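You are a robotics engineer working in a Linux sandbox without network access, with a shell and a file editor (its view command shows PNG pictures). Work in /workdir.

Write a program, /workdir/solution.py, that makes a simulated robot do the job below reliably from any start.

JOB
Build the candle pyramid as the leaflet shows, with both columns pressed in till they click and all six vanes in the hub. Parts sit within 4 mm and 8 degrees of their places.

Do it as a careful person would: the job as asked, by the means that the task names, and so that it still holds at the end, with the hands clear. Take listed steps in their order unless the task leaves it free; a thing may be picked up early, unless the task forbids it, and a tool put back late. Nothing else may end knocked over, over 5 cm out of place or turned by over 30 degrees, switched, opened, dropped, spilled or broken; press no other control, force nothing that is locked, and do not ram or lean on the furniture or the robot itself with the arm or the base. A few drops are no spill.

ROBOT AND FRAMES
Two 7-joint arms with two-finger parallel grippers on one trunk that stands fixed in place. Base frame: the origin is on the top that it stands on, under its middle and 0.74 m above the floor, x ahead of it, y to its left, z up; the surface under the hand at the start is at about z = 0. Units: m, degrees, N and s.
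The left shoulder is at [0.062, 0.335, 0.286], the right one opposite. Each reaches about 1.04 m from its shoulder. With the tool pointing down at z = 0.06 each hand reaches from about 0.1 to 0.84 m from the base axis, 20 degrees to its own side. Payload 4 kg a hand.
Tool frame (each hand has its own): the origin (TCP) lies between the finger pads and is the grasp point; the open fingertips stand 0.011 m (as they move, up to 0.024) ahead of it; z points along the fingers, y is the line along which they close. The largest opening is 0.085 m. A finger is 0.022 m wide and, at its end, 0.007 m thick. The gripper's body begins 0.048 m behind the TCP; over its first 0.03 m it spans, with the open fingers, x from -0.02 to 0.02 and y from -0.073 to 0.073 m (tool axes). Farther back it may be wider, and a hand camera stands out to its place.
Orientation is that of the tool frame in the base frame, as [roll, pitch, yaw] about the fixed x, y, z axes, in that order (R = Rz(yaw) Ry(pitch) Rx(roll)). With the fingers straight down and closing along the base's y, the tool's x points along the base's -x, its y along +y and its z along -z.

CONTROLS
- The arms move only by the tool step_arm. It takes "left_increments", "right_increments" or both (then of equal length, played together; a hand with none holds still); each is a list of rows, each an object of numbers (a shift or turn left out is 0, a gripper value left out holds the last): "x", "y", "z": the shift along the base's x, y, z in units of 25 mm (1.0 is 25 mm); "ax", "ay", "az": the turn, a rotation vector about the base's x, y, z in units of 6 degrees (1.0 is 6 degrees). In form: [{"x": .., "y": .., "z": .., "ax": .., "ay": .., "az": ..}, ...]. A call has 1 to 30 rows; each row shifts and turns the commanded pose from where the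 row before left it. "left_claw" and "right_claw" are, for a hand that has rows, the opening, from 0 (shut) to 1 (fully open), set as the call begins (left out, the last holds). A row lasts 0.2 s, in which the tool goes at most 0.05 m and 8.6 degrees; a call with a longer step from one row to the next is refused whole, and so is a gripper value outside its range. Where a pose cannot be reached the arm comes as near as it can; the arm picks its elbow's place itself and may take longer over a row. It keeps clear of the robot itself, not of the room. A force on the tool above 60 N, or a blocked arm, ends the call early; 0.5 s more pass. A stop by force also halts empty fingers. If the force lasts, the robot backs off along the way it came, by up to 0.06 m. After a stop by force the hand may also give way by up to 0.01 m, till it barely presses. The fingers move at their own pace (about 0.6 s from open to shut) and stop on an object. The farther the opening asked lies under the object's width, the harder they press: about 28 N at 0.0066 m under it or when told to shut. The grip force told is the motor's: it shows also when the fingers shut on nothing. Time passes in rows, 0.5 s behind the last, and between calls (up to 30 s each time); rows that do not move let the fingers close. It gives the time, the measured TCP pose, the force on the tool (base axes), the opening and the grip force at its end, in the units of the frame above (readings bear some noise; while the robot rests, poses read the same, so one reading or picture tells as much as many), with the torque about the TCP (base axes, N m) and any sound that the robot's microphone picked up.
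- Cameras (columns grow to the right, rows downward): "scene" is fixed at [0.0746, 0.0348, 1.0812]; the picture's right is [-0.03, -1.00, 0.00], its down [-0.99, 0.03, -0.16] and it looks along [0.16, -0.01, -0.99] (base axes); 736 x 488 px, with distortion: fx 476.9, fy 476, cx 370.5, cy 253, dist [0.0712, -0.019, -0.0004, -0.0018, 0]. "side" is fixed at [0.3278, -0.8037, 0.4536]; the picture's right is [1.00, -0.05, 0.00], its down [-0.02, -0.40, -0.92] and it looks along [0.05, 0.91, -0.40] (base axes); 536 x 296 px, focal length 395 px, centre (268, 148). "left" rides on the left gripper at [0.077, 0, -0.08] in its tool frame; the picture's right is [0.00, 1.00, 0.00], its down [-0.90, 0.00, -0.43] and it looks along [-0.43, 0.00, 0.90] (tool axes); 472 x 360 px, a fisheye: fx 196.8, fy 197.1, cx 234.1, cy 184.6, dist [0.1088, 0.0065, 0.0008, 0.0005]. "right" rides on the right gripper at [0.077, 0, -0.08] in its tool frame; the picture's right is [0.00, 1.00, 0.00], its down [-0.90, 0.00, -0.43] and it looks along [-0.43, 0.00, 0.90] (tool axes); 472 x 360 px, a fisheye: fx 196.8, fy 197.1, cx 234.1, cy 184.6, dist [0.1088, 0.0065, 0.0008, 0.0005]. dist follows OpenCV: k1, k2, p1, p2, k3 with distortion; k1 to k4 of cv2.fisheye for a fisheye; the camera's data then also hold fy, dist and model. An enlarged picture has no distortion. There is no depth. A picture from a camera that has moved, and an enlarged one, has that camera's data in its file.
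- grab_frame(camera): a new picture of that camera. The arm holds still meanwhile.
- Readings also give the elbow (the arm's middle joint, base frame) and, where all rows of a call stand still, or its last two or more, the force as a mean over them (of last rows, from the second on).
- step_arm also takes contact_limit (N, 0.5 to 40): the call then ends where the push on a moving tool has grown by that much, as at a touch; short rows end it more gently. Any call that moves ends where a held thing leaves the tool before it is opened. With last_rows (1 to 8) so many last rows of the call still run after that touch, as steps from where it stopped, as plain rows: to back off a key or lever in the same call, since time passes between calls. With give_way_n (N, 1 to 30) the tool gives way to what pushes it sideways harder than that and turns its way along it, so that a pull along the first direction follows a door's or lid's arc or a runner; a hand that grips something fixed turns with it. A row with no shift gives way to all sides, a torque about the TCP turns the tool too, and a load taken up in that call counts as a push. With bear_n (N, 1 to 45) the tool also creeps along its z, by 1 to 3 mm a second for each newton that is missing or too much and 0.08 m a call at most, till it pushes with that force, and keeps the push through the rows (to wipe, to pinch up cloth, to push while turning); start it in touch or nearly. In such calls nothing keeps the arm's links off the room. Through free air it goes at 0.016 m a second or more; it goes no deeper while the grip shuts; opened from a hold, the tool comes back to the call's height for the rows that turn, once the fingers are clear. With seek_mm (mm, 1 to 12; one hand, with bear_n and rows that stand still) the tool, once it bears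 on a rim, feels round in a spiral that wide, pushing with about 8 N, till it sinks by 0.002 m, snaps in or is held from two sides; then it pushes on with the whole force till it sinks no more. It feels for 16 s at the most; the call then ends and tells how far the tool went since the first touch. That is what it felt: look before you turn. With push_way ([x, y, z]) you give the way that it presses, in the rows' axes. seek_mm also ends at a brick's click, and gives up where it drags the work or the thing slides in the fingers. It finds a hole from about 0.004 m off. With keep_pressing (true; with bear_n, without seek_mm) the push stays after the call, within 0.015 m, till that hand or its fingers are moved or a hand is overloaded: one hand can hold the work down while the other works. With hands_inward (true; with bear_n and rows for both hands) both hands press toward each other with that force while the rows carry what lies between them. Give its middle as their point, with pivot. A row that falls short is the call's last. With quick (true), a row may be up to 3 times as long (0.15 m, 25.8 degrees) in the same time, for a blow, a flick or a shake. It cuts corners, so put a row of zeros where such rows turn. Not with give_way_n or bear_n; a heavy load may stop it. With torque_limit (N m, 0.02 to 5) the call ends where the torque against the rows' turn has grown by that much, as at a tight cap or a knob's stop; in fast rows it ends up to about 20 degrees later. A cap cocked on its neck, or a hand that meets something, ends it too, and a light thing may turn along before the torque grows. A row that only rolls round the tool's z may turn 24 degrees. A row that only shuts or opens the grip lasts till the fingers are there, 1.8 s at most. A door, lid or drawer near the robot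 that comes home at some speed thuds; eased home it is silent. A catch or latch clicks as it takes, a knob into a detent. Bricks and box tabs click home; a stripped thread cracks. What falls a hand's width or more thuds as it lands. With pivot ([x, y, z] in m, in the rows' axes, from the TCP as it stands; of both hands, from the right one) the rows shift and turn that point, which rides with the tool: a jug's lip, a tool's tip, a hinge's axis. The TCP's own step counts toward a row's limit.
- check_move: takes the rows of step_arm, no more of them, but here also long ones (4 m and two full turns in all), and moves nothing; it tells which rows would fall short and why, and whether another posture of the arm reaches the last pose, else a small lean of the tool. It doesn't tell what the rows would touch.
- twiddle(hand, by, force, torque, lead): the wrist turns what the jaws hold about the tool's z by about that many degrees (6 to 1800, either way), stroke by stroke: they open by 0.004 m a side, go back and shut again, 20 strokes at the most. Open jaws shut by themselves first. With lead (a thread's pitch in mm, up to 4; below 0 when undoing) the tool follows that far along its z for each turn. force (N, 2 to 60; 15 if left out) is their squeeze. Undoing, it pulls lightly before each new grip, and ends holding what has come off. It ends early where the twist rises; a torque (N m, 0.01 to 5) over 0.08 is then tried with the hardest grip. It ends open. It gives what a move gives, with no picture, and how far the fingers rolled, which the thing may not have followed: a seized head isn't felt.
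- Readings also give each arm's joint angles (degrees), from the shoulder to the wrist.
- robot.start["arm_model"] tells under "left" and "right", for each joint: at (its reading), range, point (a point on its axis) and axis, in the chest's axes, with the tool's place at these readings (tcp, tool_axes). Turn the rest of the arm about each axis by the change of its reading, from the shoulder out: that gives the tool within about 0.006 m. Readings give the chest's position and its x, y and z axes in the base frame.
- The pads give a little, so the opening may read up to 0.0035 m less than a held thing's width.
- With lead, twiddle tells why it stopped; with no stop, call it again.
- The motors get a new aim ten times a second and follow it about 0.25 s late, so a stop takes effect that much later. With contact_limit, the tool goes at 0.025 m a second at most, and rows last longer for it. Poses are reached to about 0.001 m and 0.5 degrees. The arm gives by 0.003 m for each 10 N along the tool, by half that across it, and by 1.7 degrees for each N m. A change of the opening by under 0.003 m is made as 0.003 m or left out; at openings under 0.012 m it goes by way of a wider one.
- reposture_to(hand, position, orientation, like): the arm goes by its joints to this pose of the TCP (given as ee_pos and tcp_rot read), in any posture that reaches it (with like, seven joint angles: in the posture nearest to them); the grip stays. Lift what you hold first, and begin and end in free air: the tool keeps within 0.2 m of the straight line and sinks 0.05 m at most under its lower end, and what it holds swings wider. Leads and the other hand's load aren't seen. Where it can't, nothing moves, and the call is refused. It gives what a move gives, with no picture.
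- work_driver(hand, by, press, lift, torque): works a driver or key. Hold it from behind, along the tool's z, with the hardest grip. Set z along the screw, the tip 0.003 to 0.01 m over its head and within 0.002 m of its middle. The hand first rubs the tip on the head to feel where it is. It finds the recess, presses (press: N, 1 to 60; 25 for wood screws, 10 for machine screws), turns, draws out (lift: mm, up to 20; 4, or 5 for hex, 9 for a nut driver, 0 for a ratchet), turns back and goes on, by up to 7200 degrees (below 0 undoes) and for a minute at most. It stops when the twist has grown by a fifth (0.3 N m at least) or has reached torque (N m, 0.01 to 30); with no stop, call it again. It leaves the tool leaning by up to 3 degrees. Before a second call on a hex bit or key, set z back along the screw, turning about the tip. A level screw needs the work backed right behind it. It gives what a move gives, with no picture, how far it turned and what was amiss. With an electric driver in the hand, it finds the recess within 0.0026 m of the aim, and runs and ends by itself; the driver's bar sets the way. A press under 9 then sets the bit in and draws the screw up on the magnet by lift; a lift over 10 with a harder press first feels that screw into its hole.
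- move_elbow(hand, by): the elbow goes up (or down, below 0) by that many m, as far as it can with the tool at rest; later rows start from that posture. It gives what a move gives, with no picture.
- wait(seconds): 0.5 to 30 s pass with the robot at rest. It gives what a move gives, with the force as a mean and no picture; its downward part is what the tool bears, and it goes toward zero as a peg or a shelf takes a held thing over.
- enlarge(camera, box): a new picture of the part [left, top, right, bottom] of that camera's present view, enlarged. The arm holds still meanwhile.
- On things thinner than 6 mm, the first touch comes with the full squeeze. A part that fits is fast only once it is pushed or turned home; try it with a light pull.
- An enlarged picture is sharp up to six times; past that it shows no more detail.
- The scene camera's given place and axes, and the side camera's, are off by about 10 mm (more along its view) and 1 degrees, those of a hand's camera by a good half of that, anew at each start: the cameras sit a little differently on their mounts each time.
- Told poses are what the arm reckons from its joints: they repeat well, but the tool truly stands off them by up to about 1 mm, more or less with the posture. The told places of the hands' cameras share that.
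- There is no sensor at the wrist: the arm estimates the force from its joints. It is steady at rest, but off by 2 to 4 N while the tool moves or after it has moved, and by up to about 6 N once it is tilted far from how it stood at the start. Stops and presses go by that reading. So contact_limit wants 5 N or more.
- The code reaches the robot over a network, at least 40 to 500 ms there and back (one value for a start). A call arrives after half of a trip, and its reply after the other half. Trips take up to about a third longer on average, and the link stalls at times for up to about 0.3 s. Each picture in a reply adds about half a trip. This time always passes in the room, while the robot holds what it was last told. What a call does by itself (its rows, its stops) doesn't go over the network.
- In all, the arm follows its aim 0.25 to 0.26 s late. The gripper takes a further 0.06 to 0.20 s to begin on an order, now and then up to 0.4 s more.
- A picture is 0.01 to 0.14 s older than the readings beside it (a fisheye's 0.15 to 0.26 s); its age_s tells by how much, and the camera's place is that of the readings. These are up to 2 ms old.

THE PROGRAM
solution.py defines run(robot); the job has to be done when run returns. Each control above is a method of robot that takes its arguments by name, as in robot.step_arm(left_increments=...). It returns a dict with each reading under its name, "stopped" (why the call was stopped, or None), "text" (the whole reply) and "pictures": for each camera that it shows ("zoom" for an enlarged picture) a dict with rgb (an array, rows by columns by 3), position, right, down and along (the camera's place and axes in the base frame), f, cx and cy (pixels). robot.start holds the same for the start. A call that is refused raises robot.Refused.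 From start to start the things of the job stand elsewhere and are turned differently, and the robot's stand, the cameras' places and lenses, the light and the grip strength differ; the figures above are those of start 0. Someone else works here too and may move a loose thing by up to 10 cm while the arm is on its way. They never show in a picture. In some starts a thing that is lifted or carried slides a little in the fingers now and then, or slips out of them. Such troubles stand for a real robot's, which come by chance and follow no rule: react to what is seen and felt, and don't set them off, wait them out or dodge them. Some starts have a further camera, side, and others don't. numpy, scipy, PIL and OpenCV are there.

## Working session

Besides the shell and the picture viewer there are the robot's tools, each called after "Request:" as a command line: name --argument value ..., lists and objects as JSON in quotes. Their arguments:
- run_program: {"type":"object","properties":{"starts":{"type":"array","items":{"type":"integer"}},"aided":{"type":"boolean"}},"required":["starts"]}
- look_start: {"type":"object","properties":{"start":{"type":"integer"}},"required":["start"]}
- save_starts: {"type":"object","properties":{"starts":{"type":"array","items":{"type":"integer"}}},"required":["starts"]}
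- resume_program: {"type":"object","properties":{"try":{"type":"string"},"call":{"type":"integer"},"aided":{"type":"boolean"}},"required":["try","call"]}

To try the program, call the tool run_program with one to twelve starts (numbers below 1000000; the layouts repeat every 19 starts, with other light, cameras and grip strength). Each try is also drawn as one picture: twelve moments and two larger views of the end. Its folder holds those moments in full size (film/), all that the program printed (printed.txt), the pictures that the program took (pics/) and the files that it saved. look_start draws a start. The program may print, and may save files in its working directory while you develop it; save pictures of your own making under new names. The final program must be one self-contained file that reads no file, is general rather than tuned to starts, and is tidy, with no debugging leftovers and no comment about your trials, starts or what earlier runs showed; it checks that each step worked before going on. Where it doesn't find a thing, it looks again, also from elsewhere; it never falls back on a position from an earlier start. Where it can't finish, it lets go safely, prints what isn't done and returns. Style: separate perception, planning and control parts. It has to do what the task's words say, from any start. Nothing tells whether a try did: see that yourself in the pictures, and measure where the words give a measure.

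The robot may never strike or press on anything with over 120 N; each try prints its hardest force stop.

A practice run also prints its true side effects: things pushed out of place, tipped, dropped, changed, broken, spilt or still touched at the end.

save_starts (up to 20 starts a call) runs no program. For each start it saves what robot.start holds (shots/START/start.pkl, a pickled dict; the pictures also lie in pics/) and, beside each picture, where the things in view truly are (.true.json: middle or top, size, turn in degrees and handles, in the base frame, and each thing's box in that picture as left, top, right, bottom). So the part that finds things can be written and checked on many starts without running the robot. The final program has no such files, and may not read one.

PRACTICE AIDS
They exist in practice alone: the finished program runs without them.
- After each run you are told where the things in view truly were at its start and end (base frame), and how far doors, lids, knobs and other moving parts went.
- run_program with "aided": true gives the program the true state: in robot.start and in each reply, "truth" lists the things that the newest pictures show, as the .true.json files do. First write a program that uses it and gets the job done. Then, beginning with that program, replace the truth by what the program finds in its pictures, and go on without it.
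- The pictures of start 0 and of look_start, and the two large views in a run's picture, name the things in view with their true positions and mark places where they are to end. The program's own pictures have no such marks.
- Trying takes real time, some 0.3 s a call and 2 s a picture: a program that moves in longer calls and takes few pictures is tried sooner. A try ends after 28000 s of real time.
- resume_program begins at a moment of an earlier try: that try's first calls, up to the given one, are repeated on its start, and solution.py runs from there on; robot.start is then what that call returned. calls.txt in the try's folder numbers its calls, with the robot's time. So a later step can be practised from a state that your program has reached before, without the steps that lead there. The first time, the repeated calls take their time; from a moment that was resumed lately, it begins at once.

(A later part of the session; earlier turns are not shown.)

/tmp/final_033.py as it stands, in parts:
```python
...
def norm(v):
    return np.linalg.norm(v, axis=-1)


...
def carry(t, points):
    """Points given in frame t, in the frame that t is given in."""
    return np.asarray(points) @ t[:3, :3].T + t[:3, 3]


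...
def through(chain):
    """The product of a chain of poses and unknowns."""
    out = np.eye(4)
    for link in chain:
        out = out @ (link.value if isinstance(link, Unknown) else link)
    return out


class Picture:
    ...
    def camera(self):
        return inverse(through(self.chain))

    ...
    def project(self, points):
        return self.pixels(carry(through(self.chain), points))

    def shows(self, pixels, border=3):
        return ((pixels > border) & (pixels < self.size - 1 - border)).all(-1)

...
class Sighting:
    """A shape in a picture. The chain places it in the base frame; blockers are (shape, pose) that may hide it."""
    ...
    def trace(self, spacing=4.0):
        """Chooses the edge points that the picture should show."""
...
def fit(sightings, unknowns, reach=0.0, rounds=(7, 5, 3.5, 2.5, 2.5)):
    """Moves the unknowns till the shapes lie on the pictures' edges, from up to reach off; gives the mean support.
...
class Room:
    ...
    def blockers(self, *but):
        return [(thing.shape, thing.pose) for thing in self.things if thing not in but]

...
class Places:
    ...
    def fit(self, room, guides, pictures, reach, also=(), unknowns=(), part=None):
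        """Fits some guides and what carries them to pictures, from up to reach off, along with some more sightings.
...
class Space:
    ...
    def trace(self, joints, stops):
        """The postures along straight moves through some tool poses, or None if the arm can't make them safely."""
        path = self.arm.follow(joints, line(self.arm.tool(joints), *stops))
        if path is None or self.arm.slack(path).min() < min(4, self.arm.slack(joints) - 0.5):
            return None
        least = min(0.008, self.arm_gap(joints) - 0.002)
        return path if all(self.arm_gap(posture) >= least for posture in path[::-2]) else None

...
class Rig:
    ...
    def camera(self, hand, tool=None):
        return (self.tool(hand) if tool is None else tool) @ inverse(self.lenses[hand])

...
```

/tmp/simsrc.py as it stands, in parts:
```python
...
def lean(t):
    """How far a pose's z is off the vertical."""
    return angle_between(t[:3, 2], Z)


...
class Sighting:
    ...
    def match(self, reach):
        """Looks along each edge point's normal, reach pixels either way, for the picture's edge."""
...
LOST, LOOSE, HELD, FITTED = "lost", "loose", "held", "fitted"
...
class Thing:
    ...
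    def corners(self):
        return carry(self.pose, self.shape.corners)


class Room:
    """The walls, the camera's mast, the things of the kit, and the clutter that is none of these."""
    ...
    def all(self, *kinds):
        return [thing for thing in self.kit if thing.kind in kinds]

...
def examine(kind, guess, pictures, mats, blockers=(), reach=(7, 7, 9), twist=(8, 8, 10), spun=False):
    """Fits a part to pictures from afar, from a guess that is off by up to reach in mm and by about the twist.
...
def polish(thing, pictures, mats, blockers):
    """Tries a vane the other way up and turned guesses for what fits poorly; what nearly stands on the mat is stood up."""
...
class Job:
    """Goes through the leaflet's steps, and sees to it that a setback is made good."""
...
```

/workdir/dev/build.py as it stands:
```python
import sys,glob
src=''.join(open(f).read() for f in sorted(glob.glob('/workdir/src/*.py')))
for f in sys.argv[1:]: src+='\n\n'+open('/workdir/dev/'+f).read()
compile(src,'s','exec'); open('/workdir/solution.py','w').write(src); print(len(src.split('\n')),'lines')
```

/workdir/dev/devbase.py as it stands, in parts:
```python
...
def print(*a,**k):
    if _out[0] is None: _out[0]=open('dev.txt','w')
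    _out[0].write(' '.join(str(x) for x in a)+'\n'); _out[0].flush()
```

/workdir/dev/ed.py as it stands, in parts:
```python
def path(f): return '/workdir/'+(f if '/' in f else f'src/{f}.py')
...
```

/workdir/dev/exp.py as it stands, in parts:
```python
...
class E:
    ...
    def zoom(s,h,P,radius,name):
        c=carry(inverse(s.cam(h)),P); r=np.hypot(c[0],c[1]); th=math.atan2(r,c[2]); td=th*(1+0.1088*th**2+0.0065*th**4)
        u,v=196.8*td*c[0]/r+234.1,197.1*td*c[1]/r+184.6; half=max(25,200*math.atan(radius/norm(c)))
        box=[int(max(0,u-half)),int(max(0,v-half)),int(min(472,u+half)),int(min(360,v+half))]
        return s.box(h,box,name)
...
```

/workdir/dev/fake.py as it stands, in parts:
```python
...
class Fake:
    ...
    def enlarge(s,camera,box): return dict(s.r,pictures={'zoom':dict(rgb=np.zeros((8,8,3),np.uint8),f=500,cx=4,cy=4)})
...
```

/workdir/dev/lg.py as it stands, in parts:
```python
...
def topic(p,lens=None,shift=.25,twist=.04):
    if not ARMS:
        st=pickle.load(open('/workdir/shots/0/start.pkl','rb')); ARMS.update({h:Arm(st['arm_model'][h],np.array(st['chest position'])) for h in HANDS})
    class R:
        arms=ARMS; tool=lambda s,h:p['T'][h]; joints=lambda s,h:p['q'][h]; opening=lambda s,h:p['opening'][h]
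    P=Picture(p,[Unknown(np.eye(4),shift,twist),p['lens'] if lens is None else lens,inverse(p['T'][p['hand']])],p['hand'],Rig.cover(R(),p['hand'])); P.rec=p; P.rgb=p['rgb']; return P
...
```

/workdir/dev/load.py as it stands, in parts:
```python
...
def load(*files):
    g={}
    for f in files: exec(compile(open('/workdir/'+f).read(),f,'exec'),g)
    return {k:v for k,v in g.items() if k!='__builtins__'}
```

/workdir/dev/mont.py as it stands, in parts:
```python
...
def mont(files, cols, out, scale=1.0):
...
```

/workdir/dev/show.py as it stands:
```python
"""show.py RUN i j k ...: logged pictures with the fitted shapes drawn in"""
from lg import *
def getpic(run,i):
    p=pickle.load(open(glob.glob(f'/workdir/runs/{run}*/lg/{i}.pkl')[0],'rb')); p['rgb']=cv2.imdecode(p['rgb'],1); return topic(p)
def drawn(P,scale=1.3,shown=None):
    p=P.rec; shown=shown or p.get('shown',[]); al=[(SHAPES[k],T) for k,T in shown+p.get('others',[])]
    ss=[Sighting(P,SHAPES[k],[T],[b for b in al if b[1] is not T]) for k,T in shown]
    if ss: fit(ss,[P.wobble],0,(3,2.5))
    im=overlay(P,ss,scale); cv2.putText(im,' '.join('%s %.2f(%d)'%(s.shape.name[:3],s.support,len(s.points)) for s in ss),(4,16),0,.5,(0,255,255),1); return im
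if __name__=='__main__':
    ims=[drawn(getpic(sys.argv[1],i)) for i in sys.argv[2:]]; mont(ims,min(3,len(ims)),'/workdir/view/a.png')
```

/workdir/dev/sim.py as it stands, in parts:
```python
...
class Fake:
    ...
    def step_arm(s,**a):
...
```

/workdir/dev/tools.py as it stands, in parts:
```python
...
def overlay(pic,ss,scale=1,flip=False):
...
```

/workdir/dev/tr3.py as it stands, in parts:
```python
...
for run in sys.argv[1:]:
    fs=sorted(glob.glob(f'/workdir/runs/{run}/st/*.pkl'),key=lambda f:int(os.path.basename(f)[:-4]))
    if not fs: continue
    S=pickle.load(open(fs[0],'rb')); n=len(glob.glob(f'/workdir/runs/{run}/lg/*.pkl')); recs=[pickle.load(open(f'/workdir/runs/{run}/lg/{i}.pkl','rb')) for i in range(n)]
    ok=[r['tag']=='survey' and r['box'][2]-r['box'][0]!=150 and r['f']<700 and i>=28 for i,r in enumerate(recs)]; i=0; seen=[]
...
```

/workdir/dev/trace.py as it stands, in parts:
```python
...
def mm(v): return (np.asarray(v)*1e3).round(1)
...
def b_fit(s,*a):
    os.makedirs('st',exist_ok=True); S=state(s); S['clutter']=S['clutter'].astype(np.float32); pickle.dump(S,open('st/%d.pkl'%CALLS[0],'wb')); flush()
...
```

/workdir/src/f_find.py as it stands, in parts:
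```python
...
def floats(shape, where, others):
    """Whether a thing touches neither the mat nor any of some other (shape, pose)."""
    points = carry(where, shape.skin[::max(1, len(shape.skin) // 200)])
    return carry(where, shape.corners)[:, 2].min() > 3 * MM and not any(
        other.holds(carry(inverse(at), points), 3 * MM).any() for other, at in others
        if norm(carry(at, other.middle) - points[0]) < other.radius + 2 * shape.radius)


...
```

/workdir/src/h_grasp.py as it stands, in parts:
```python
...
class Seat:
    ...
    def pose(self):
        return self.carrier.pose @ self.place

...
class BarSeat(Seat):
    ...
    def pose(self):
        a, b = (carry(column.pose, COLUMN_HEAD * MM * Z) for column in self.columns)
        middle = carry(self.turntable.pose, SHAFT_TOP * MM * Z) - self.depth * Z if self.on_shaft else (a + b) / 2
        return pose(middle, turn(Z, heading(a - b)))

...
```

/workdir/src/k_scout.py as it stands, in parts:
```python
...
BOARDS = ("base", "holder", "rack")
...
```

View /workdir/view/a.png

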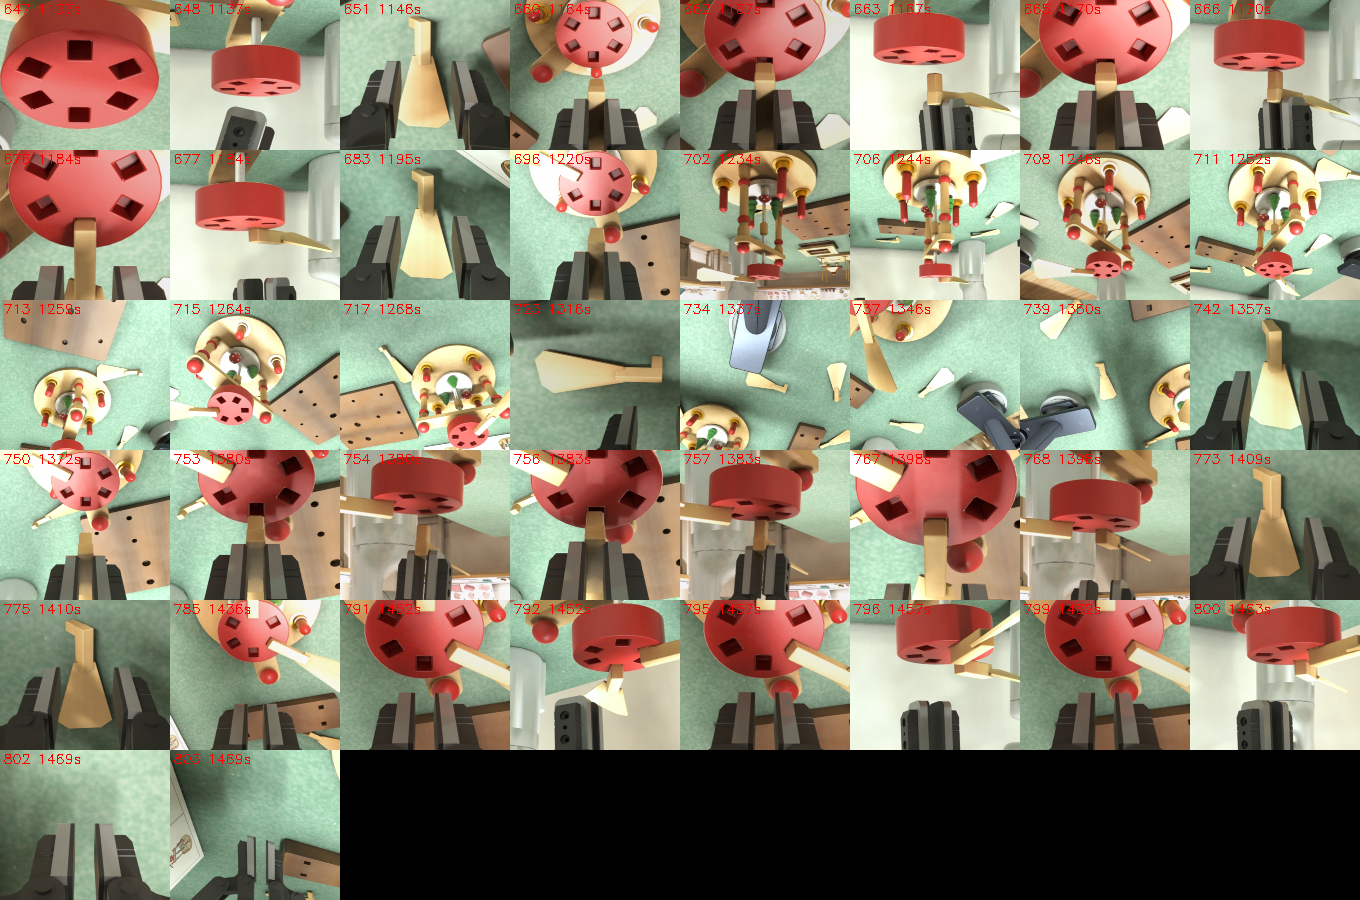

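```bash
cd /workdir/runs/033_start92; sed -n 718,735p calls.txt | tr '\n' ';'; echo; sed -n 769,786p calls.txt | tr '\n' ';'; python3 - <<'EOF'
import json,glob,re,os,numpy as np,cv2
calls=[l.split() for l in open('calls.txt')]
en=[(int(c[0]),float(c[1])) for c in calls if c[3]=='enlarge']
fs=sorted(glob.glob('pics/*zoom.json'),key=lambda f:int(re.match(r'\d+',os.path.basename(f))[0]))
ims=[]
for (c,t),f in zip(en,fs):
    if c in (651,683,723,742,773,775,785,802):
        d=json.load(open(f)); print(c,np.round(d['position'],4),np.round(d['along'],2))
        im=cv2.resize(cv2.imread(f[:-4]+'png'),(340,340)); cv2.putText(im,'%d %.0fs'%(c,t),(3,13),0,.45,(0,0,255),1); ims.append(im)
cv2.imwrite('/workdir/view/a.png',np.vstack([np.hstack(ims[k:k+4]) for k in range(0,len(ims),4)]))
EOF
```

```text
718 1302.6 s step_arm;719 1303.9 s step_arm;720 1312.5 s reposture_to;721 1314.5 s step_arm;722 1315.5 s step_arm;723 1315.6 s enlarge;724 1316.8 s step_arm;725 1319.6 s step_arm;726 1321.2 s step_arm;727 1322.2 s step_arm;728 1323.4 s step_arm;729 1325.9 s step_arm;730 1327.7 s step_arm;731 1330.6 s reposture_to;732 1331.5 s step_arm;733 1336.9 s step_arm;734 1336.9 s enlarge;735 1343.7 s step_arm;
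769 1400.2 s step_arm;770 1406.9 s reposture_to;771 1407.9 s step_arm;772 1408.9 s step_arm;773 1409.0 s enlarge;774 1410.0 s step_arm;775 1410.1 s enlarge;776 1411.2 s step_arm;777 1414.0 s step_arm;778 1415.5 s step_arm;779 1416.5 s step_arm;780 1418.7 s step_arm;781 1423.0 s step_arm;782 1429.8 s step_arm;783 1435.2 s step_arm;784 1436.4 s step_arm;785 1436.5 s enlarge;786 1439.1 s step_arm;651 [0.1739 0.1735 0.1712] [-0.02 -0.28 -0.96]
683 [0.5026 0.0999 0.1736] [-0.26  0.13 -0.96]
723 [0.055  0.0732 0.1739] [ 0.36  0.09 -0.93]
742 [0.1698 0.1715 0.1586] [-0.42  0.23 -0.88]
773 [0.2932 0.3107 0.1704] [ 0.27  0.09 -0.96]
775 [0.2895 0.3072 0.1692] [ 0.29  0.09 -0.95]
785 [ 0.263  -0.0926  0.3864] [ 0.13  0.43 -0.89]
802 [ 0.4203 -0.0283  0.2034] [-0.    0.29 -0.96]
```

View /workdir/view/a.png

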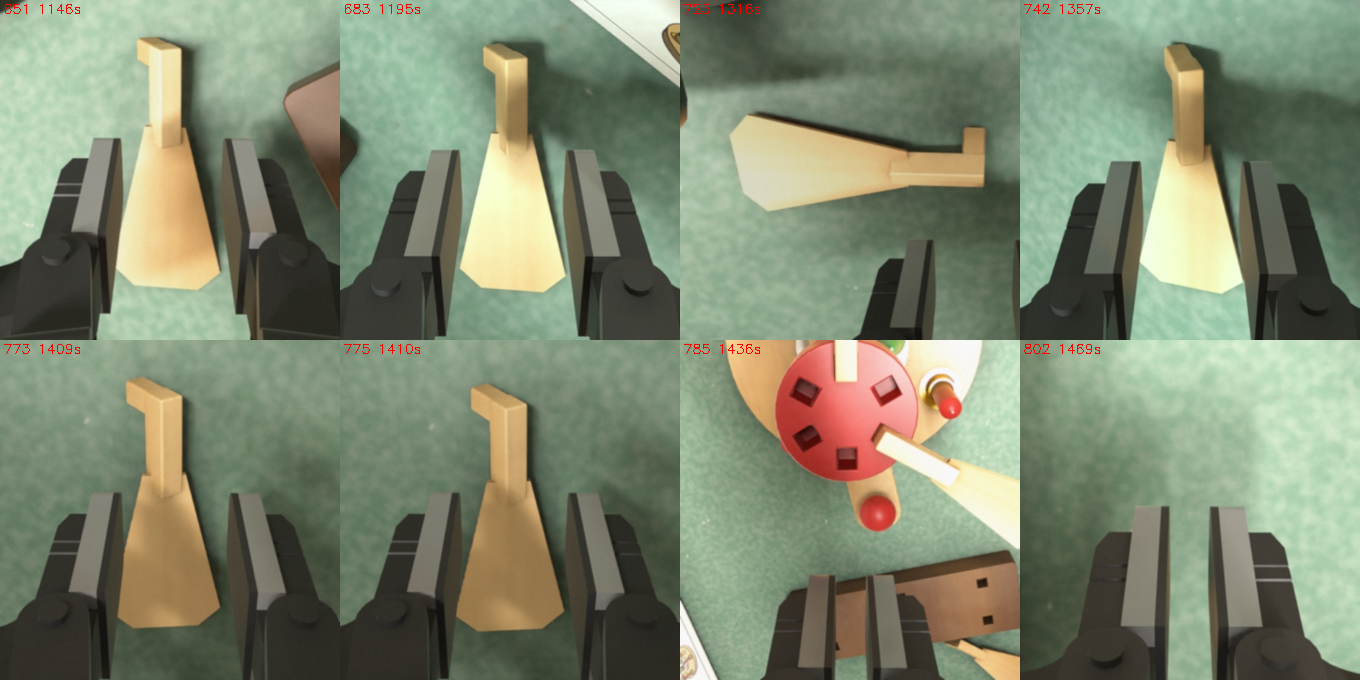

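```bash
cd /workdir; cat > solution.py <<'EOF'
def run(robot):
    s = robot.start
    print({k: v for k, v in s.items() if k.startswith(("left_", "right_")) and "joint" not in k})
    print([t for t in (s.get("truth") or {}).get("things", []) if "vane" in t["name"]] if isinstance(s.get("truth"), dict) else s.get("truth"))
    hand = min(("left", "right"), key=lambda h: s[h + "_ee_pos"][2])
    robot.enlarge(camera=hand, box=[170, 130, 300, 260])
    r = robot.step_arm(**{hand + "_increments": [{}], hand + "_claw": 0.0})
    print(r["stopped"], r["text"][:1500])
    robot.enlarge(camera=hand, box=[170, 130, 300, 260])
    r = robot.step_arm(**{hand + "_increments": [{"z": 0.3}] * 4 + [{}]})
    print(r["stopped"], r["text"][:700])
    robot.enlarge(camera=hand, box=[170, 130, 300, 260])
EOF
```

```text
(no output)
```

Request:
resume_program --try "033_start92" --call 778

```text
start 92: the program ran to its end; ended at 1419 s after 5 calls; force stops 1, the hardest at 60 N; side effects: none; picture: runs/034_start92/film.png
truly, at the start (base frame, m): round pyramid base middle [0.282, -0.045, 0.015], turned -90.0 degrees; red column knob middle [0.111, -0.253, 0.009], turned -173.0 degrees; red column knob middle [0.149, -0.3, 0.009], turned 88.0 degrees; white turntable middle [0.403, -0.204, 0.099], turned -89.0 degrees; small toadstool middle [0.268, -0.403, 0.018], turned -112.0 degrees; small fir tree middle [0.486, -0.026, 0.018], turned 173.0 degrees; small fir tree middle [0.194, -0.25, 0.027], turned -145.0 degrees; red candle middle [0.342, -0.303, 0.034], turned -89.0 degrees; red candle middle [0.343, -0.358, 0.034], turned -89.0 degrees; red candle middle [0.402, -0.302, 0.034], turned -89.0 degrees; red candle middle [0.403, -0.357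, 0.034], turned -89.0 degrees; cross bar middle [0.453, -0.044, 0.005], turned -83.0 degrees; red vane hub middle [0.066, -0.082, 0.011], turned -168.0 degrees; wooden vane middle [0.065, 0.197, 0.007], turned -157.0 degrees; wooden vane middle [0.107, 0.047, 0.007], turned -94.0 degrees; wooden vane middle [0.199, 0.104, 0.007], turned -31.0 degrees
truly, at the end (base frame, m): round pyramid base middle [0.283, -0.045, 0.015], turned -90.0 degrees; red column knob middle [0.283, -0.109, 0.16], turned -159.0 degrees; red column knob middle [0.282, 0.019, 0.16], turned 68.0 degrees; white turntable middle [0.283, -0.045, 0.099], turned -90.0 degrees; small toadstool middle [0.295, -0.023, 0.044], turned 9.0 degrees; small fir tree middle [0.258, -0.045, 0.052], turned -159.0 degrees; small fir tree middle [0.295, -0.066, 0.053], turned 132.0 degrees; red candle middle [0.335, 0.0, 0.046], turned -29.0 degrees; red candle middle [0.229, 0.0, 0.046], turned 112.0 degrees; red candle middle [0.337, -0.089, 0.046], turned -34.0 degrees; red candle middle [0.229, -0.09, 0.046], turned 44.0 degrees; cross bar middle [0.283, -0.044, 0.146], turned -90.0 degrees; red vane hub middle [0.282, -0.045, 0.189], turned -103.0 degrees; wooden vane middle [0.268, -0.104, 0.198], turned -103.0 degrees; wooden vane middle [0.107, 0.047, 0.007], turned -94.0 degrees; wooden vane middle [0.238, -0.004, 0.199], turned 137.0 degrees
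{'left_ee_pos': [0.3429, 0.3294, 0.0376], 'left_tcp_rot': [-174.0, -8.4, -144.9], 'left_wrist_force': [0.4, -0.2, -0.9], 'left_wrist_torque': [0.17, 0.02, 0.12], 'left_opening': 0.0261, 'left_finger_force': 0.1, 'left_elbow': [0.3082, 0.2239, 0.609], 'right_ee_pos': [0.2743, -0.0679, 0.2616], 'right_tcp_rot': [178.1, 4.9, 76.8], 'right_wrist_force': [-1.8, 0.6, -1.6], 'right_wrist_torque': [-0.03, -0.13, -0.34], 'right_opening': 0.0148, 'right_finger_force': 0.1, 'right_elbow': [0.1369, -0.2941, 0.6979]}
None
stopped in row 1 (left hand): the force on the tool passed its limit at 60 N (the readings are from after the stop); the commanded pose is now the measured one t: 1416.9
left_ee_pos: [0.3438, 0.3283, 0.0395]
left_tcp_rot: [-173.7, -8.7, -144.9]
left_wrist_force: [1.0, -0.6, -1.9]
left_mean force: [0.45, -0.3, 3.37]
left_wrist_torque: [0.2, -0.01, -0.16]
left_opening: 0.0
left_finger_force: 35.6
left_joint angles: [24.7, 39.0, 48.8, 133.6, -59.6, 44.0, -143.7]
left_elbow: [0.3069, 0.2252, 0.6101]
right_ee_pos: [0.2743, -0.0679, 0.2616]
right_tcp_rot: [178.1, 4.9, 76.8]
right_wrist_force: [-1.7, 0.7, -1.5]
right_mean force: [-1.85, 0.59, -1.58]
right_wrist_torque: [-0.04, -0.12, -0.35]
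right_opening: 0.0148
right_finger_force: 0.1
right_joint angles: [29.5, 12.1, -29.3, 103.8, 9.9, 70.1, 14.6]
right_elbow: [0.1369, -0.2941, 0.6979]
left joints allow a turn about the tool's z of: [360.0, -40.0]
chest position: [-0.0001, -0.0, 0.2857]
chest axes: [[1.0, 0.0, 0.0], [0.0, 1.0, 0.0], [0.0, 0.0, 1.0]]
stops so far: 1, the hardest at 60 N
stopped in row 1 (left hand): the force on the tool passed its limit at 60 N (the readings are from after the stop); the commanded pose is now the measured one
None t: 1418.6
left_ee_pos: [0.3435, 0.3283, 0.0695]
left_tcp_rot: [-173.7, -8.7, -144.9]
left_wrist_force: [1.1, 0.5, -2.3]
left_wrist_torque: [0.11, -0.12, -0.07]
left_opening: 0.0
left_finger_force: 35.8
left_joint angles: [28.4, 34.5, 53.5, 132.5, -52.1, 47.1, -150.4]
left_elbow: [0.2771, 0.2219, 0.6301]
right_ee_pos: [0.2743, -0.0679, 0.2615]
right_tcp_rot: [178.1, 4.9, 76.8]
right_wrist_force: [-1.8, 0.6, -1.4]
right_wrist_torque: [-0.02, -0.12, -0.34]
right_opening: 0.0148
right_finger_force: 0.1
right_joint angles: [29.5, 12.1, -29.3, 103.8, 9.9, 70.1, 14.6]
right_elbow: [0.1369, -0.2941, 0.6979]
left joints allow a turn about the tool's z of: [360.0, -40.0]
chest position: [-0.0001, -0.0
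```

```bash
cd /workdir; cp /tmp/final_033.py solution.py; python3 - <<'EOF'
import glob,cv2,numpy as np,json
fs=sorted(glob.glob('/workdir/runs/034_start92/pics/*zoom.png')); print(fs[-4:], len(fs))
ims=[cv2.resize(cv2.imread(f),(400,400)) for f in fs[-3:]]
cv2.imwrite('/workdir/view/a.png',np.hstack(ims))
for f in glob.glob('/workdir/shots/16/pics/*.true.json'):
    for t in json.load(open(f))['things']:
        if 'vane' in t['name']: print(f[-20:],t['name'],t['centre'],t['yaw'],t['tilt'])
EOF
grep -n "def fingertip" -A6 src/*.py
```

```text
['/workdir/runs/034_start92/pics/833_zoom.png', '/workdir/runs/034_start92/pics/835_zoom.png', '/workdir/runs/034_start92/pics/837_zoom.png'] 3
s/000_side.true.json red vane hub [0.066, -0.082, 0.011] -168.0 0
s/000_side.true.json wooden vane [0.065, 0.197, 0.007] -157.0 39
s/000_side.true.json wooden vane [0.107, 0.047, 0.007] -94.0 39
s/000_side.true.json wooden vane [0.199, 0.104, 0.007] -31.0 39
/000_scene.true.json red vane hub [0.066, -0.082, 0.011] -168.0 0
/000_scene.true.json wooden vane [0.065, 0.197, 0.007] -157.0 39
/000_scene.true.json wooden vane [0.107, 0.047, 0.007] -94.0 39
/000_scene.true.json wooden vane [0.199, 0.104, 0.007] -31.0 39
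/000_right.true.json red vane hub [0.066, -0.082, 0.011] -168.0 0
/000_right.true.json wooden vane [0.065, 0.197, 0.007] -157.0 39
/000_right.true.json wooden vane [0.107, 0.047, 0.007] -94.0 39
/000_right.true.json wooden vane [0.199, 0.104, 0.007] -31.0 39
s/000_left.true.json red vane hub [0.066, -0.082, 0.011] -168.0 0
s/000_left.true.json wooden vane [0.065, 0.197, 0.007] -157.0 39
s/000_left.true.json wooden vane [0.107, 0.047, 0.007] -94.0 39
s/000_left.true.json wooden vane [0.199, 0.104, 0.007] -31.0 39
src/c_kit.py:108:def fingertip(opening):
src/c_kit.py-109-    """How far the fingertips stand ahead of the TCP."""
src/c_kit.py-110-    return math.sqrt(0.057 ** 2 - (opening / 2 - 0.0056) ** 2) - 0.0326
src/c_kit.py-111-
src/c_kit.py-112-
src/c_kit.py-113-def gripper_blocks(opening):
src/c_kit.py-114-    """The hand as rows of (x from, x to, y from, y to, z from, z to, rounding), mirrored in y; the camera is last."""
```

View /workdir/view/a.png

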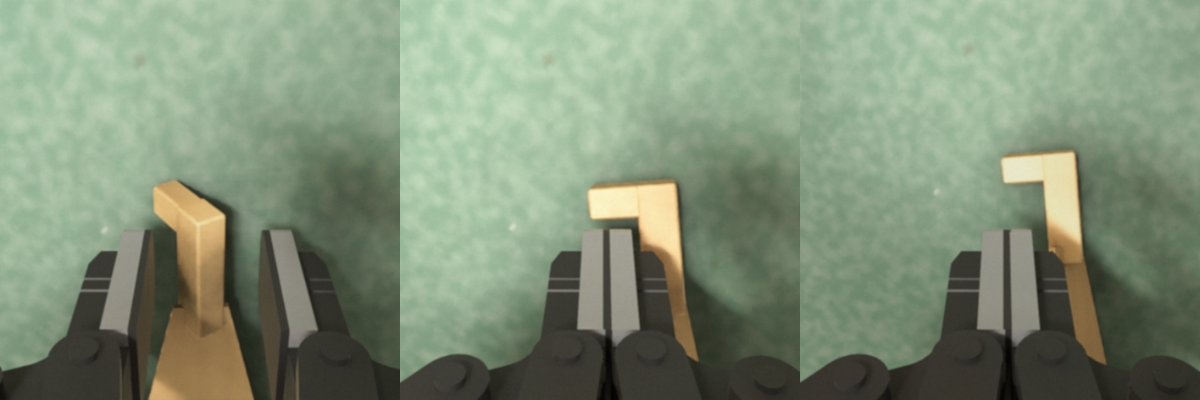

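```bash
cd /workdir/dev; sed -n '/^def find_parts/,$p' ../src/f_find.py | head -50; cat > /tmp/fl.py <<'EOF'
from lg import *
import os
n=0
for d in sorted(glob.glob('/workdir/runs/02[3-9]_*/st')):
    seen=set()
    for f in sorted(glob.glob(d+'/*.pkl'),key=lambda f:int(os.path.basename(f)[:-4])):
        S=pickle.load(open(f,'rb')); room=Room(S['walls'])
        for t,(p,sc,st,c) in zip(room.kit,S['kit']): t.pose,t.score,t.state=p,sc,st
        al=[t for t in room.kit if t.state in (LOOSE,FITTED)]
        for i,t in enumerate(room.kit):
            if t.state==LOOSE and (key:=(i,tuple((t.middle*200).round()))) not in seen:
                seen.add(key); n+=1; low=t.corners[:,2].min()
                fl=floats(t.shape,t.pose,[(u.shape,u.pose) for u in al if u is not t])
                if fl or low<-.0026: print(d[14:-3],os.path.basename(f),t.kind,(t.middle*1e3).round(),'low %.1f'%(low*1e3),'lean %.0f score %.2f'%(lean(t.pose),t.score),fl)
print(n)
EOF
PYTHONPATH=.:$PYTHONPATH python3 /tmp/fl.py
```

```text
def find_parts(volume, pictures, mats, wanted, known, lost):
    """Up to so many things of each wanted kind that the pictures show besides the known ones, some perhaps where lost."""
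    blockers = [(thing.shape, thing.pose) for thing in known]
    found = [examine(thing.kind, thing.pose, pictures, mats, blockers) for thing in lost if thing.pose is not None]
    for kind, count in wanted.items():
        tried, others = [], known + [thing for thing in found if thing.score > 0.6]
        blockers = [(thing.shape, thing.pose) for thing in others]
        proposals = volume.propose(kind, count + 4)
        for match, guess in proposals:
            hunch = Thing(kind, guess)
            rivals = [(m, t) for m, t in tried if norm(t.middle - hunch.middle) < 0.02]
            sure = [t for _, t in tried if t.score > 0.7]
            if (len(rivals) >= 4 or any(match < 0.65 * m for m, _ in rivals) or len(tried) > 5 * count + 10
                    or (len(sure) >= 2 * count and match < 0.5 * proposals[0][0])
                    or any(overlap(hunch, other) for other in others)):
                continue
            tried.append((match, examine(kind, guess, pictures, mats, blockers)))
        found += [thing for _, thing in tried if thing.score > 0.25]
    found = best_of(found, wanted, known)
    found = [polish(thing, pictures, mats, [(t.shape, t.pose) for t in known + found if t is not thing]) for thing in found]
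    return best_of([thing for thing in found if thing.score > 0.45], wanted, known)


def best_turn(carrier, riders, pictures, blockers):
    """The least turn of a carrier about its axis that brings its holes and its riders to where the pictures show such."""
    def agreement(angle):
        sightings = [Sighting(picture, thing.shape, [swung(thing.pose, carrier.pose, angle)], blockers)
                     for picture in pictures for thing in (carrier, *riders)]
        return sum(s.agreement(np.zeros((1, 2)))[0] * len(s.points) for s in sightings if s.trace() >= 12)
    most = HOLE_PERIODS[carrier.kind] / 2
    rough = max(np.arange(-most, most + 1, 2.5), key=lambda angle: agreement(angle) * (1 - 0.0005 * abs(angle)))
    return max(rough + np.arange(-1.5, 1.6, 0.75), key=agreement)


class Places:
    """Unknown poses for some things of the pyramid and for all that carries them, each on its carrier.

    Each is as doubtful as its play makes it, in mm and in degrees.
    """

    PLAY = {"base": ((1.5, 1.5, 0.5), (0.1, 0.1, 1)), "column": (0.3, (0.4, 0.4, 0.1)),
            "turntable": (0.4, (1.5, 1.5, 8)), "hub": (0.5, (1.5, 1.5, 8))}

    def __init__(self, things):
        self.unknowns = {}
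        for thing in self.under(things):
            back = inverse(thing.carrier.pose) if thing.seat else np.eye(4)
            place = Unknown(back @ (thing.seat.nearest(thing.pose) if thing.seat else thing.pose), *self.PLAY[thing.kind])
            place.value, self.unknowns[thing] = back @ thing.pose, place

732
```

```bash
cd /workdir; cat > dev/hack.py <<'EOF'
def _adv(s):
    b_fit(s)
    for t in s.room.all('vane'): print(t.state,mm(t.middle),'low %.1f'%(1e3*t.corners[:,2].min()),t.pose[2,:3].round(2),'%.2f'%t.score)
    return True
Job.advance=_adv
Job.finish=lambda s:None
EOF
python3 dev/build.py devbase.py trace.py hack.py; rm dev/hack.py
```

```text
3245 lines
```

Request:
run_program --starts '[92]' --aided true

```text
start 92: the program ran to its end; ended at 112 s after 51 calls; force stops 0; side effects: none; picture: runs/035_start92/film.png
truly, at the start (base frame, m): round pyramid base middle [0.282, -0.045, 0.015], turned -90.0 degrees; red column knob middle [0.111, -0.253, 0.009], turned -173.0 degrees; red column knob middle [0.149, -0.3, 0.009], turned 88.0 degrees; white turntable middle [0.403, -0.204, 0.099], turned -89.0 degrees; small toadstool middle [0.268, -0.403, 0.018], turned -112.0 degrees; small fir tree middle [0.486, -0.026, 0.018], turned 173.0 degrees; small fir tree middle [0.194, -0.25, 0.027], turned -145.0 degrees; red candle middle [0.342, -0.303, 0.034], turned -89.0 degrees; red candle middle [0.343, -0.358, 0.034], turned -89.0 degrees; red candle middle [0.402, -0.302, 0.034], turned -89.0 degrees; red candle middle [0.403, -0.357, 0.034], turned -89.0 degrees; cross bar middle [0.453, -0.044, 0.005], turned -83.0 degrees; red vane hub middle [0.066, -0.082, 0.011], turned -168.0 degrees; wooden vane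 middle [0.065, 0.197, 0.007], turned -157.0 degrees; wooden vane middle [0.107, 0.047, 0.007], turned -94.0 degrees; wooden vane middle [0.199, 0.104, 0.007], turned -31.0 degrees
truly, at the end (base frame, m): round pyramid base middle [0.282, -0.045, 0.015], turned -90.0 degrees; red column knob middle [0.111, -0.253, 0.009], turned -173.0 degrees; red column knob middle [0.149, -0.3, 0.009], turned 88.0 degrees; white turntable middle [0.403, -0.204, 0.099], turned -89.0 degrees; small toadstool middle [0.268, -0.403, 0.018], turned -112.0 degrees; small fir tree middle [0.486, -0.026, 0.018], turned 173.0 degrees; small fir tree middle [0.194, -0.25, 0.027], turned -145.0 degrees; red candle middle [0.342, -0.303, 0.034], turned -89.0 degrees; red candle middle [0.343, -0.358, 0.034], turned -89.0 degrees; red candle middle [0.402, -0.302, 0.034], turned -89.0 degrees; red candle middle [0.403, -0.357, 0.034], turned -89.0 degrees; cross bar middle [0.453, -0.044, 0.005], turned -83.0 degrees; red vane hub middle [0.066, -0.082, 0.011], turned -168.0 degrees; wooden vane middle [0.065, 0.197, 0.007], turned -157.0 degrees; wooden vane middle [0.107, 0.047, 0.007], turned -94.0 degrees; wooden vane middle [0.199, 0.104, 0.007], turned -31.0 degrees
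```

```bash
cd /workdir; cp /tmp/final_033.py solution.py; cut -c1-200 runs/035_start92/dev.txt; cd dev; cat > /tmp/v.py <<'EOF'
from show import *
import os
run='035_start92'
S=pickle.load(open(sorted(glob.glob(f'/workdir/runs/{run}/st/*.pkl'))[0],'rb')); room=Room(S['walls'])
for t,(p,sc,st,c) in zip(room.kit,S['kit']): t.pose,t.score,t.state=p,sc,st
v=min(room.all('vane'),key=lambda t:norm(t.middle-[.34,.33,0]))
ims=[]
for i in range(28):
    p=pickle.load(open(f'/workdir/runs/{run}/lg/{i}.pkl','rb')); p['rgb']=cv2.imdecode(p['rgb'],1); P=topic(p,S['lenses'][p['hand']])
    u=P.project(v.middle)
    if P.shows(u,-20):
        s=Sighting(P,v.shape,[v.pose],room.blockers(v)); n=s.trace()
        if n>=12: fit([s],[P.wobble],0,(3,2.5))
        im=overlay(P,[s] if n>=12 else [],1); r=int(.07*P.focal/carry(through(P.chain),v.middle)[2])
        im=cv2.resize(cv2.getRectSubPix(im,(2*r,2*r),(float(u[0]),float(u[1]))),(330,330)); cv2.putText(im,f'{i} n{n}',(4,16),0,.5,(0,255,255),1); ims.append(im); print(i,P.camera[:3,3].round(2),n,s.support if n>=12 else None)
mont(ims,4,'/workdir/view/a.png')
EOF
PYTHONPATH=.:$PYTHONPATH python3 /tmp/v.py
```

```text
SURVEY t112 c51 lost ['vane'] ba81 ho70 ra93 tu91 hu94 ba91 co77 co76 va90 va87 va87 va82 va74 ca97 ca97 ca96 ca94 tr73 tr68 to88 kn87 kn81 cpu 24
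SURVEY t112 c51 lost ['vane'] ba81 ho70 ra93 tu91 hu94 ba91 co77 co76 va90 va87 va87 va82 va74 ca97 ca97 ca96 ca94 tr73 tr68 to88 kn87 kn81 cpu 24
loose [429.  103.    7.7] low 0.0 [-0.14 -0.6   0.79] 0.90
loose [224.8 270.    7.8] low 0.0 [-0.13 -0.61  0.78] 0.87
loose [199.4 105.4   7.7] low 0.0 [-0.14 -0.59  0.79] 0.87
loose [369.  343.    7.3] low 0.0 [-0.15 -0.59  0.79] 0.82
loose [ 65.3 197.3   7.5] low 0.0 [-0.14 -0.61  0.78] 0.74
Traceback (most recent call last):
  File "solution.py", line 3234, in run
    _run(robot)
    ~~~~^^^^^^^
  File "solution.py", line 3114, in run
    job.build()
    ~~~~~~~~~^^
  File "solution.py", line 3086, in build
    elif self.advance():
         ~~~~~~~~~~~~^^
  File "solution.py", line 3241, in _adv
    for t in s.room.all('vane'): print(t.state,mm(t.middle),'low %.1f'%(1e3*t.corners[:,2].min()),t.pose[2,:3].round(2),'%.2f'%t.score)
                                                  ^^^^^^^^
  File "solution.py", line 779, in middle
    return carry(self.pose, self.shape.middle)
  File "solution.py", line 90, in carry
    return np.asarray(points) @ t[:3, :3].T + t[:3, 3]
                                ~^^^^^^^^
TypeError: 'NoneType' object is not subscriptable

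END real 88 cpu 24 calls 51Traceback (most recent call last):
  File "/tmp/v.py", line 6, in <module>
    v=min(room.all('vane'),key=lambda t:norm(t.middle-[.34,.33,0]))
  File "/tmp/v.py", line 6, in <lambda>
    v=min(room.all('vane'),key=lambda t:norm(t.middle-[.34,.33,0]))
                                             ^^^^^^^^
  File "src/e_room.py", line 76, in middle
    return carry(self.pose, self.shape.middle)
  File "src/a_geometry.py", line 90, in carry
    return np.asarray(points) @ t[:3, :3].T + t[:3, 3]
                                ~^^^^^^^^
TypeError: 'NoneType' object is not subscriptable
```

```bash
cd /workdir; cat > dev/hack.py <<'EOF'
def _fo(s,*a):
    b_fit(s)
    for t in s.room.things: print(t.kind,mm(t.middle),'low %.1f'%(1e3*t.corners[:,2].min()),t.pose[2,:3].round(2),'%.2f'%t.score)
    raise ValueError
Job.fit_one=_fo
EOF
python3 dev/build.py devbase.py trace.py hack.py; rm dev/hack.py
```

```text
3244 lines
```

Request:
run_program --starts '[92]' --aided true

```text
start 92: the program ran to its end; ended at 111 s after 50 calls; force stops 0; side effects: none; picture: runs/036_start92/film.png
truly, at the start (base frame, m): round pyramid base middle [0.282, -0.045, 0.015], turned -90.0 degrees; red column knob middle [0.111, -0.253, 0.009], turned -173.0 degrees; red column knob middle [0.149, -0.3, 0.009], turned 88.0 degrees; white turntable middle [0.403, -0.204, 0.099], turned -89.0 degrees; small toadstool middle [0.268, -0.403, 0.018], turned -112.0 degrees; small fir tree middle [0.486, -0.026, 0.018], turned 173.0 degrees; small fir tree middle [0.194, -0.25, 0.027], turned -145.0 degrees; red candle middle [0.342, -0.303, 0.034], turned -89.0 degrees; red candle middle [0.343, -0.358, 0.034], turned -89.0 degrees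; red candle middle [0.402, -0.302, 0.034], turned -89.0 degrees; red candle middle [0.403, -0.357, 0.034], turned -89.0 degrees; cross bar middle [0.453, -0.044, 0.005], turned -83.0 degrees; red vane hub middle [0.066, -0.082, 0.011], turned -168.0 degrees; wooden vane middle [0.065, 0.197, 0.007], turned -157.0 degrees; wooden vane middle [0.107, 0.047, 0.007], turned -94.0 degrees; wooden vane middle [0.199, 0.104, 0.007], turned -31.0 degrees
truly, at the end (base frame, m): round pyramid base middle [0.282, -0.045, 0.015], turned -90.0 degrees; red column knob middle [0.111, -0.253, 0.009], turned -173.0 degrees; red column knob middle [0.149, -0.3, 0.009], turned 88.0 degrees; white turntable middle [0.403, -0.204, 0.099], turned -89.0 degrees; small toadstool middle [0.268, -0.403, 0.018], turned -112.0 degrees; small fir tree middle [0.486, -0.026, 0.018], turned 173.0 degrees; small fir tree middle [0.194, -0.25, 0.027], turned -145.0 degrees; red candle middle [0.342, -0.303, 0.034], turned -89.0 degrees; red candle middle [0.343, -0.358, 0.034], turned -89.0 degrees; red candle middle [0.402, -0.302, 0.034], turned -89.0 degrees; red candle middle [0.403, -0.357, 0.034], turned -89.0 degrees; cross bar middle [0.453, -0.044, 0.005], turned -83.0 degrees; red vane hub middle [0.066, -0.082, 0.011], turned -168.0 degrees; wooden vane middle [0.065, 0.197, 0.007], turned -157.0 degrees; wooden vane middle [0.107, 0.047, 0.007], turned -94.0 degrees; wooden vane middle [0.199, 0.104, 0.007], turned -31.0 degrees
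```

```bash
cd /workdir; cp /tmp/final_033.py solution.py; grep -v "^ " runs/036_start92/dev.txt | cut -c1-200; ls runs/036_start92/st; ls runs/036_start92/lg | wc -l
```

```text
SURVEY t111 c50 lost [] ba79 ho70 ra94 tu91 hu94 ba91 co80 co75 va89 va87 va85 va84 va73 va59 ca97 ca96 ca96 ca95 tr76 tr67 to81 kn88 kn80 cpu 23
SURVEY t111 c50 lost [] ba79 ho70 ra94 tu91 hu94 ba91 co80 co75 va89 va87 va85 va84 va73 va59 ca97 ca96 ca96 ca95 tr76 tr67 to81 kn88 kn80 cpu 23
base [282.4 -44.1  14.2] low -0.4 [ 0. -0.  1.] 0.79
holder [ 341.7 -272.1    8.8] low -0.3 [ 0. -0.  1.] 0.70
rack [292.7 191.3  10.9] low 0.3 [-0.  0.  1.] 0.94
turntable [ 402.7 -203.4   98.5] low 3.5 [ 0. -0.  1.] 0.91
hub [ 66.7 -81.   10.9] low 0.0 [-0.  0.  1.] 0.94
bar [453.5 -43.9   5. ] low -0.0 [-0. -0.  1.] 0.91
column [ 328.5 -184.4   85. ] low 6.7 [0. 0. 1.] 0.80
column [ 329.2 -238.4   85.1] low 6.9 [0. 0. 1.] 0.75
vane [429.2 102.9   7.6] low 0.0 [-0.14 -0.61  0.78] 0.89
vane [225.1 270.3   7.5] low 0.0 [-0.14 -0.6   0.79] 0.87
vane [199.7 105.5   7.8] low 0.0 [-0.14 -0.59  0.79] 0.85
vane [369.4 343.    7.2] low 0.0 [-0.15 -0.59  0.79] 0.84
vane [ 65.6 197.5   7.6] low 0.0 [-0.14 -0.61  0.78] 0.73
vane [107.4  48.    7.7] low 0.0 [-0.14 -0.6   0.79] 0.59
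candle [ 341.8 -301.7   33.8] low 3.5 [-0.02  0.02  1.  ] 0.97
candle [ 402.  -301.3   34. ] low 3.8 [-0.01  0.    1.  ] 0.96
candle [ 403.  -356.4   33.8] low 3.6 [-0.    0.01  1.  ] 0.96
candle [ 343.  -357.    33.8] low 3.5 [-0.01  0.02  1.  ] 0.95
tree [486.3 -26.1  17.6] low 0.0 [-0.81  0.01  0.58] 0.76
tree [ 193.9 -248.6   26.6] low -0.1 [ 0. -0.  1.] 0.67
toadstool [ 268.4 -402.5   17.5] low 0.0 [-0.  0.  1.] 0.81
knob [ 111.1 -251.7    8.4] low -0.0 [ 0. -0.  1.] 0.88
knob [ 148.9 -299.1    8.4] low -0.1 [-0.  0.  1.] 0.80
Traceback (most recent call last):
ValueError

END real 86 cpu 23 calls 50
50.pkl
31
```

```bash
cd /workdir/runs/033_start92; head -790 calls.txt | awk '{printf "%s",substr($4,1,1)} NR%130==0{print ""}'; echo; cd /workdir/dev; cat > /tmp/u.py <<'EOF'
import os; os.environ['OPENBLAS_NUM_THREADS']='1'
from show import *
for run in sys.argv[1:]:
    fs=sorted(glob.glob(f'/workdir/runs/{run}/st/*.pkl'),key=lambda f:int(os.path.basename(f)[:-4])); S=pickle.load(open(fs[0],'rb'))
    pics=[]
    for i in range(24):
        p=pickle.load(open(f'/workdir/runs/{run}/lg/{i}.pkl','rb')); p['rgb']=cv2.imdecode(p['rgb'],1); pics.append(topic(p,S['lenses'][p['hand']]))
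    room=Room(S['walls'])
    for t,(p,sc,st,c) in zip(room.kit,S['kit']): t.pose,t.score,t.state=p,sc,st
    out=[]
    for name,sub in (('all',pics),('v0',pics[:4]),('v1',pics[4:8]),('v2',pics[8:12]),('v3',pics[12:16]),('v02',pics[:4]+pics[8:12])):
        for t in room.things:
            if t.kind in BOARDS: continue
            seen=examine(t.kind,t.pose,sub,S['mats'],room.blockers(t),(3,3,1),2,spun=True)
            if seen.score>.5:
                q=polish(seen,sub,S['mats'],room.blockers(t))
                if norm(q.middle-t.middle)>.0025: out.append(f'{name} {t.kind} {((q.middle-t.middle)*1e3).round()} {seen.score:.2f}>{q.score:.2f} fl{int(floats(q.shape,q.pose,room.blockers(t)))}')
    print(run,'; '.join(out),flush=True)
EOF
(PYTHONPATH=.:$PYTHONPATH python3 /tmp/u.py 036_start92 035_start92 028_start73 027_start38 > /tmp/u1.txt 2>&1 & PYTHONPATH=.:$PYTHONPATH python3 /tmp/u.py 028_start45 029_start67 029_start71 028_start65 > /tmp/u2.txt 2>&1; wait); cat /tmp/u1.txt /tmp/u2.txt
```

```text
srseeeeseeeeseeeeseeeeseeeesseeeesrsesesseseseseseseeeeseeeeseeeeseeeeseeeeseeeessesssssssrssessrrseeseeseesssssssssssseessessssss
sesseeseessssssssssssseessesssssssesseeseessssssssssseessesssssssssesseeseesssssssseessesssssssssrssessssssseseeseesssssssseessess
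ssssssrssessssssssesseeseesssssssseessesssssssesseeseesssssssssssseessessssssssseessessssssseseeseesssssssssssssseessessssssrsssse
ssrseeseesssssssssssssssseessessssssssesseeseesssssssssssssssseessesrsesessessesssssssesssssesesesrssesssssssssesseeseessssssseese
esssssssssssseesssesssssssessrseeseessssssssssssseesseesssesssssssesseeseessssssssssssseesseessessssssssesseeseeseessssssssssseess
esssssssseseeseessssssssseesrrssessssssrssrssesssssesrsesessesesesessrssesssssssrssessesessesssssssesseeseessssssssseesrssesesssss
ssssessrrs
036_start92 all knob [ 0. -0. -3.] 0.63>0.72 fl0; v0 hub [-1.  2. -0.] 0.96>0.96 fl0; v0 bar [-0.  3.  2.] 0.68>0.92 fl0; v0 vane [-2.  2. -0.] 0.90>0.90 fl0; v0 vane [-1.  2. -1.] 0.72>0.72 fl0; v1 vane [1. 1. 3.] 0.59>0.92 fl0; v1 tree [ 3. -5. -0.] 0.60>0.61 fl0; v3 tree [ 2. -1.  0.] 0.79>0.79 fl0
035_start92 v0 vane [-2.  2. -1.] 0.92>0.92 fl0; v1 tree [ 2. -6.  0.] 0.64>0.64 fl0; v2 tree [-1.  3.  0.] 0.66>0.71 fl0; v3 vane [ 3. -3.  1.] 0.61>0.66 fl0; v3 tree [ 2. -1.  0.] 0.70>0.70 fl0; v02 tree [-1.  3.  0.] 0.66>0.71 fl0
028_start73 v1 tree [ 3. -6.  0.] 0.71>0.71 fl0
027_start38 v2 column [-0.  2.  2.] 0.63>0.63 fl0; v2 vane [1. 0. 5.] 0.66>0.68 fl0; v2 vane [ 3. -1.  3.] 0.56>0.62 fl0; v2 tree [1. 3. 0.] 0.62>0.65 fl0; v3 tree [6. 3. 0.] 0.74>0.74 fl0; v02 column [-0.  2.  2.] 0.63>0.63 fl0; v02 tree [1. 2. 0.] 0.68>0.68 fl0
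028_start45 v1 vane [-1. -2.  5.] 0.74>0.79 fl0; v1 tree [-0. -3.  0.] 0.69>0.70 fl0; v1 tree [ 3. -6. -0.] 0.56>0.57 fl0
029_start67 v1 tree [ 3. -5.  0.] 0.69>0.69 fl0; v1 tree [ 4. -2.  0.] 0.53>0.55 fl0; v2 column [-1. -3. -0.] 0.63>0.65 fl0; v3 vane [-2.  1. -2.] 0.54>0.59 fl0; v02 column [-1. -3. -0.] 0.63>0.65 fl0
029_start71 v0 vane [ 1. -5. -6.] 0.93>0.90 fl0; v2 column [2. 6. 6.] 0.61>0.61 fl0; v02 column [2. 6. 6.] 0.61>0.61 fl0
028_start65 all candle [-2.  3.  0.] 0.91>0.91 fl0; all candle [-1.  3.  0.] 0.90>0.90 fl0; all candle [-2.  3.  0.] 0.90>0.90 fl0; all candle [-2.  3.  0.] 0.89>0.89 fl0; v1 candle [-2.  3.  0.] 0.94>0.94 fl0; v1 candle [-1.  3. -0.] 0.94>0.94 fl0; v1 candle [-2.  3.  0.] 0.90>0.90 fl0; v1 candle [-2.  3.  0.] 0.95>0.95 fl0; v1 tree [ 3. -5.  0.] 0.64>0.64 fl0; v2 column [-0.  9.  8.] 0.66>0.71 fl0; v3 candle [-2.  3. -0.] 1.00>1.00 fl0; v3 candle [-2.  2. -0.] 1.00>1.00 fl0; v3 tree [-3.  4. -0.] 0.57>0.58 fl0; v02 column [-0.  9.  8.] 0.66>0.71 fl0
```

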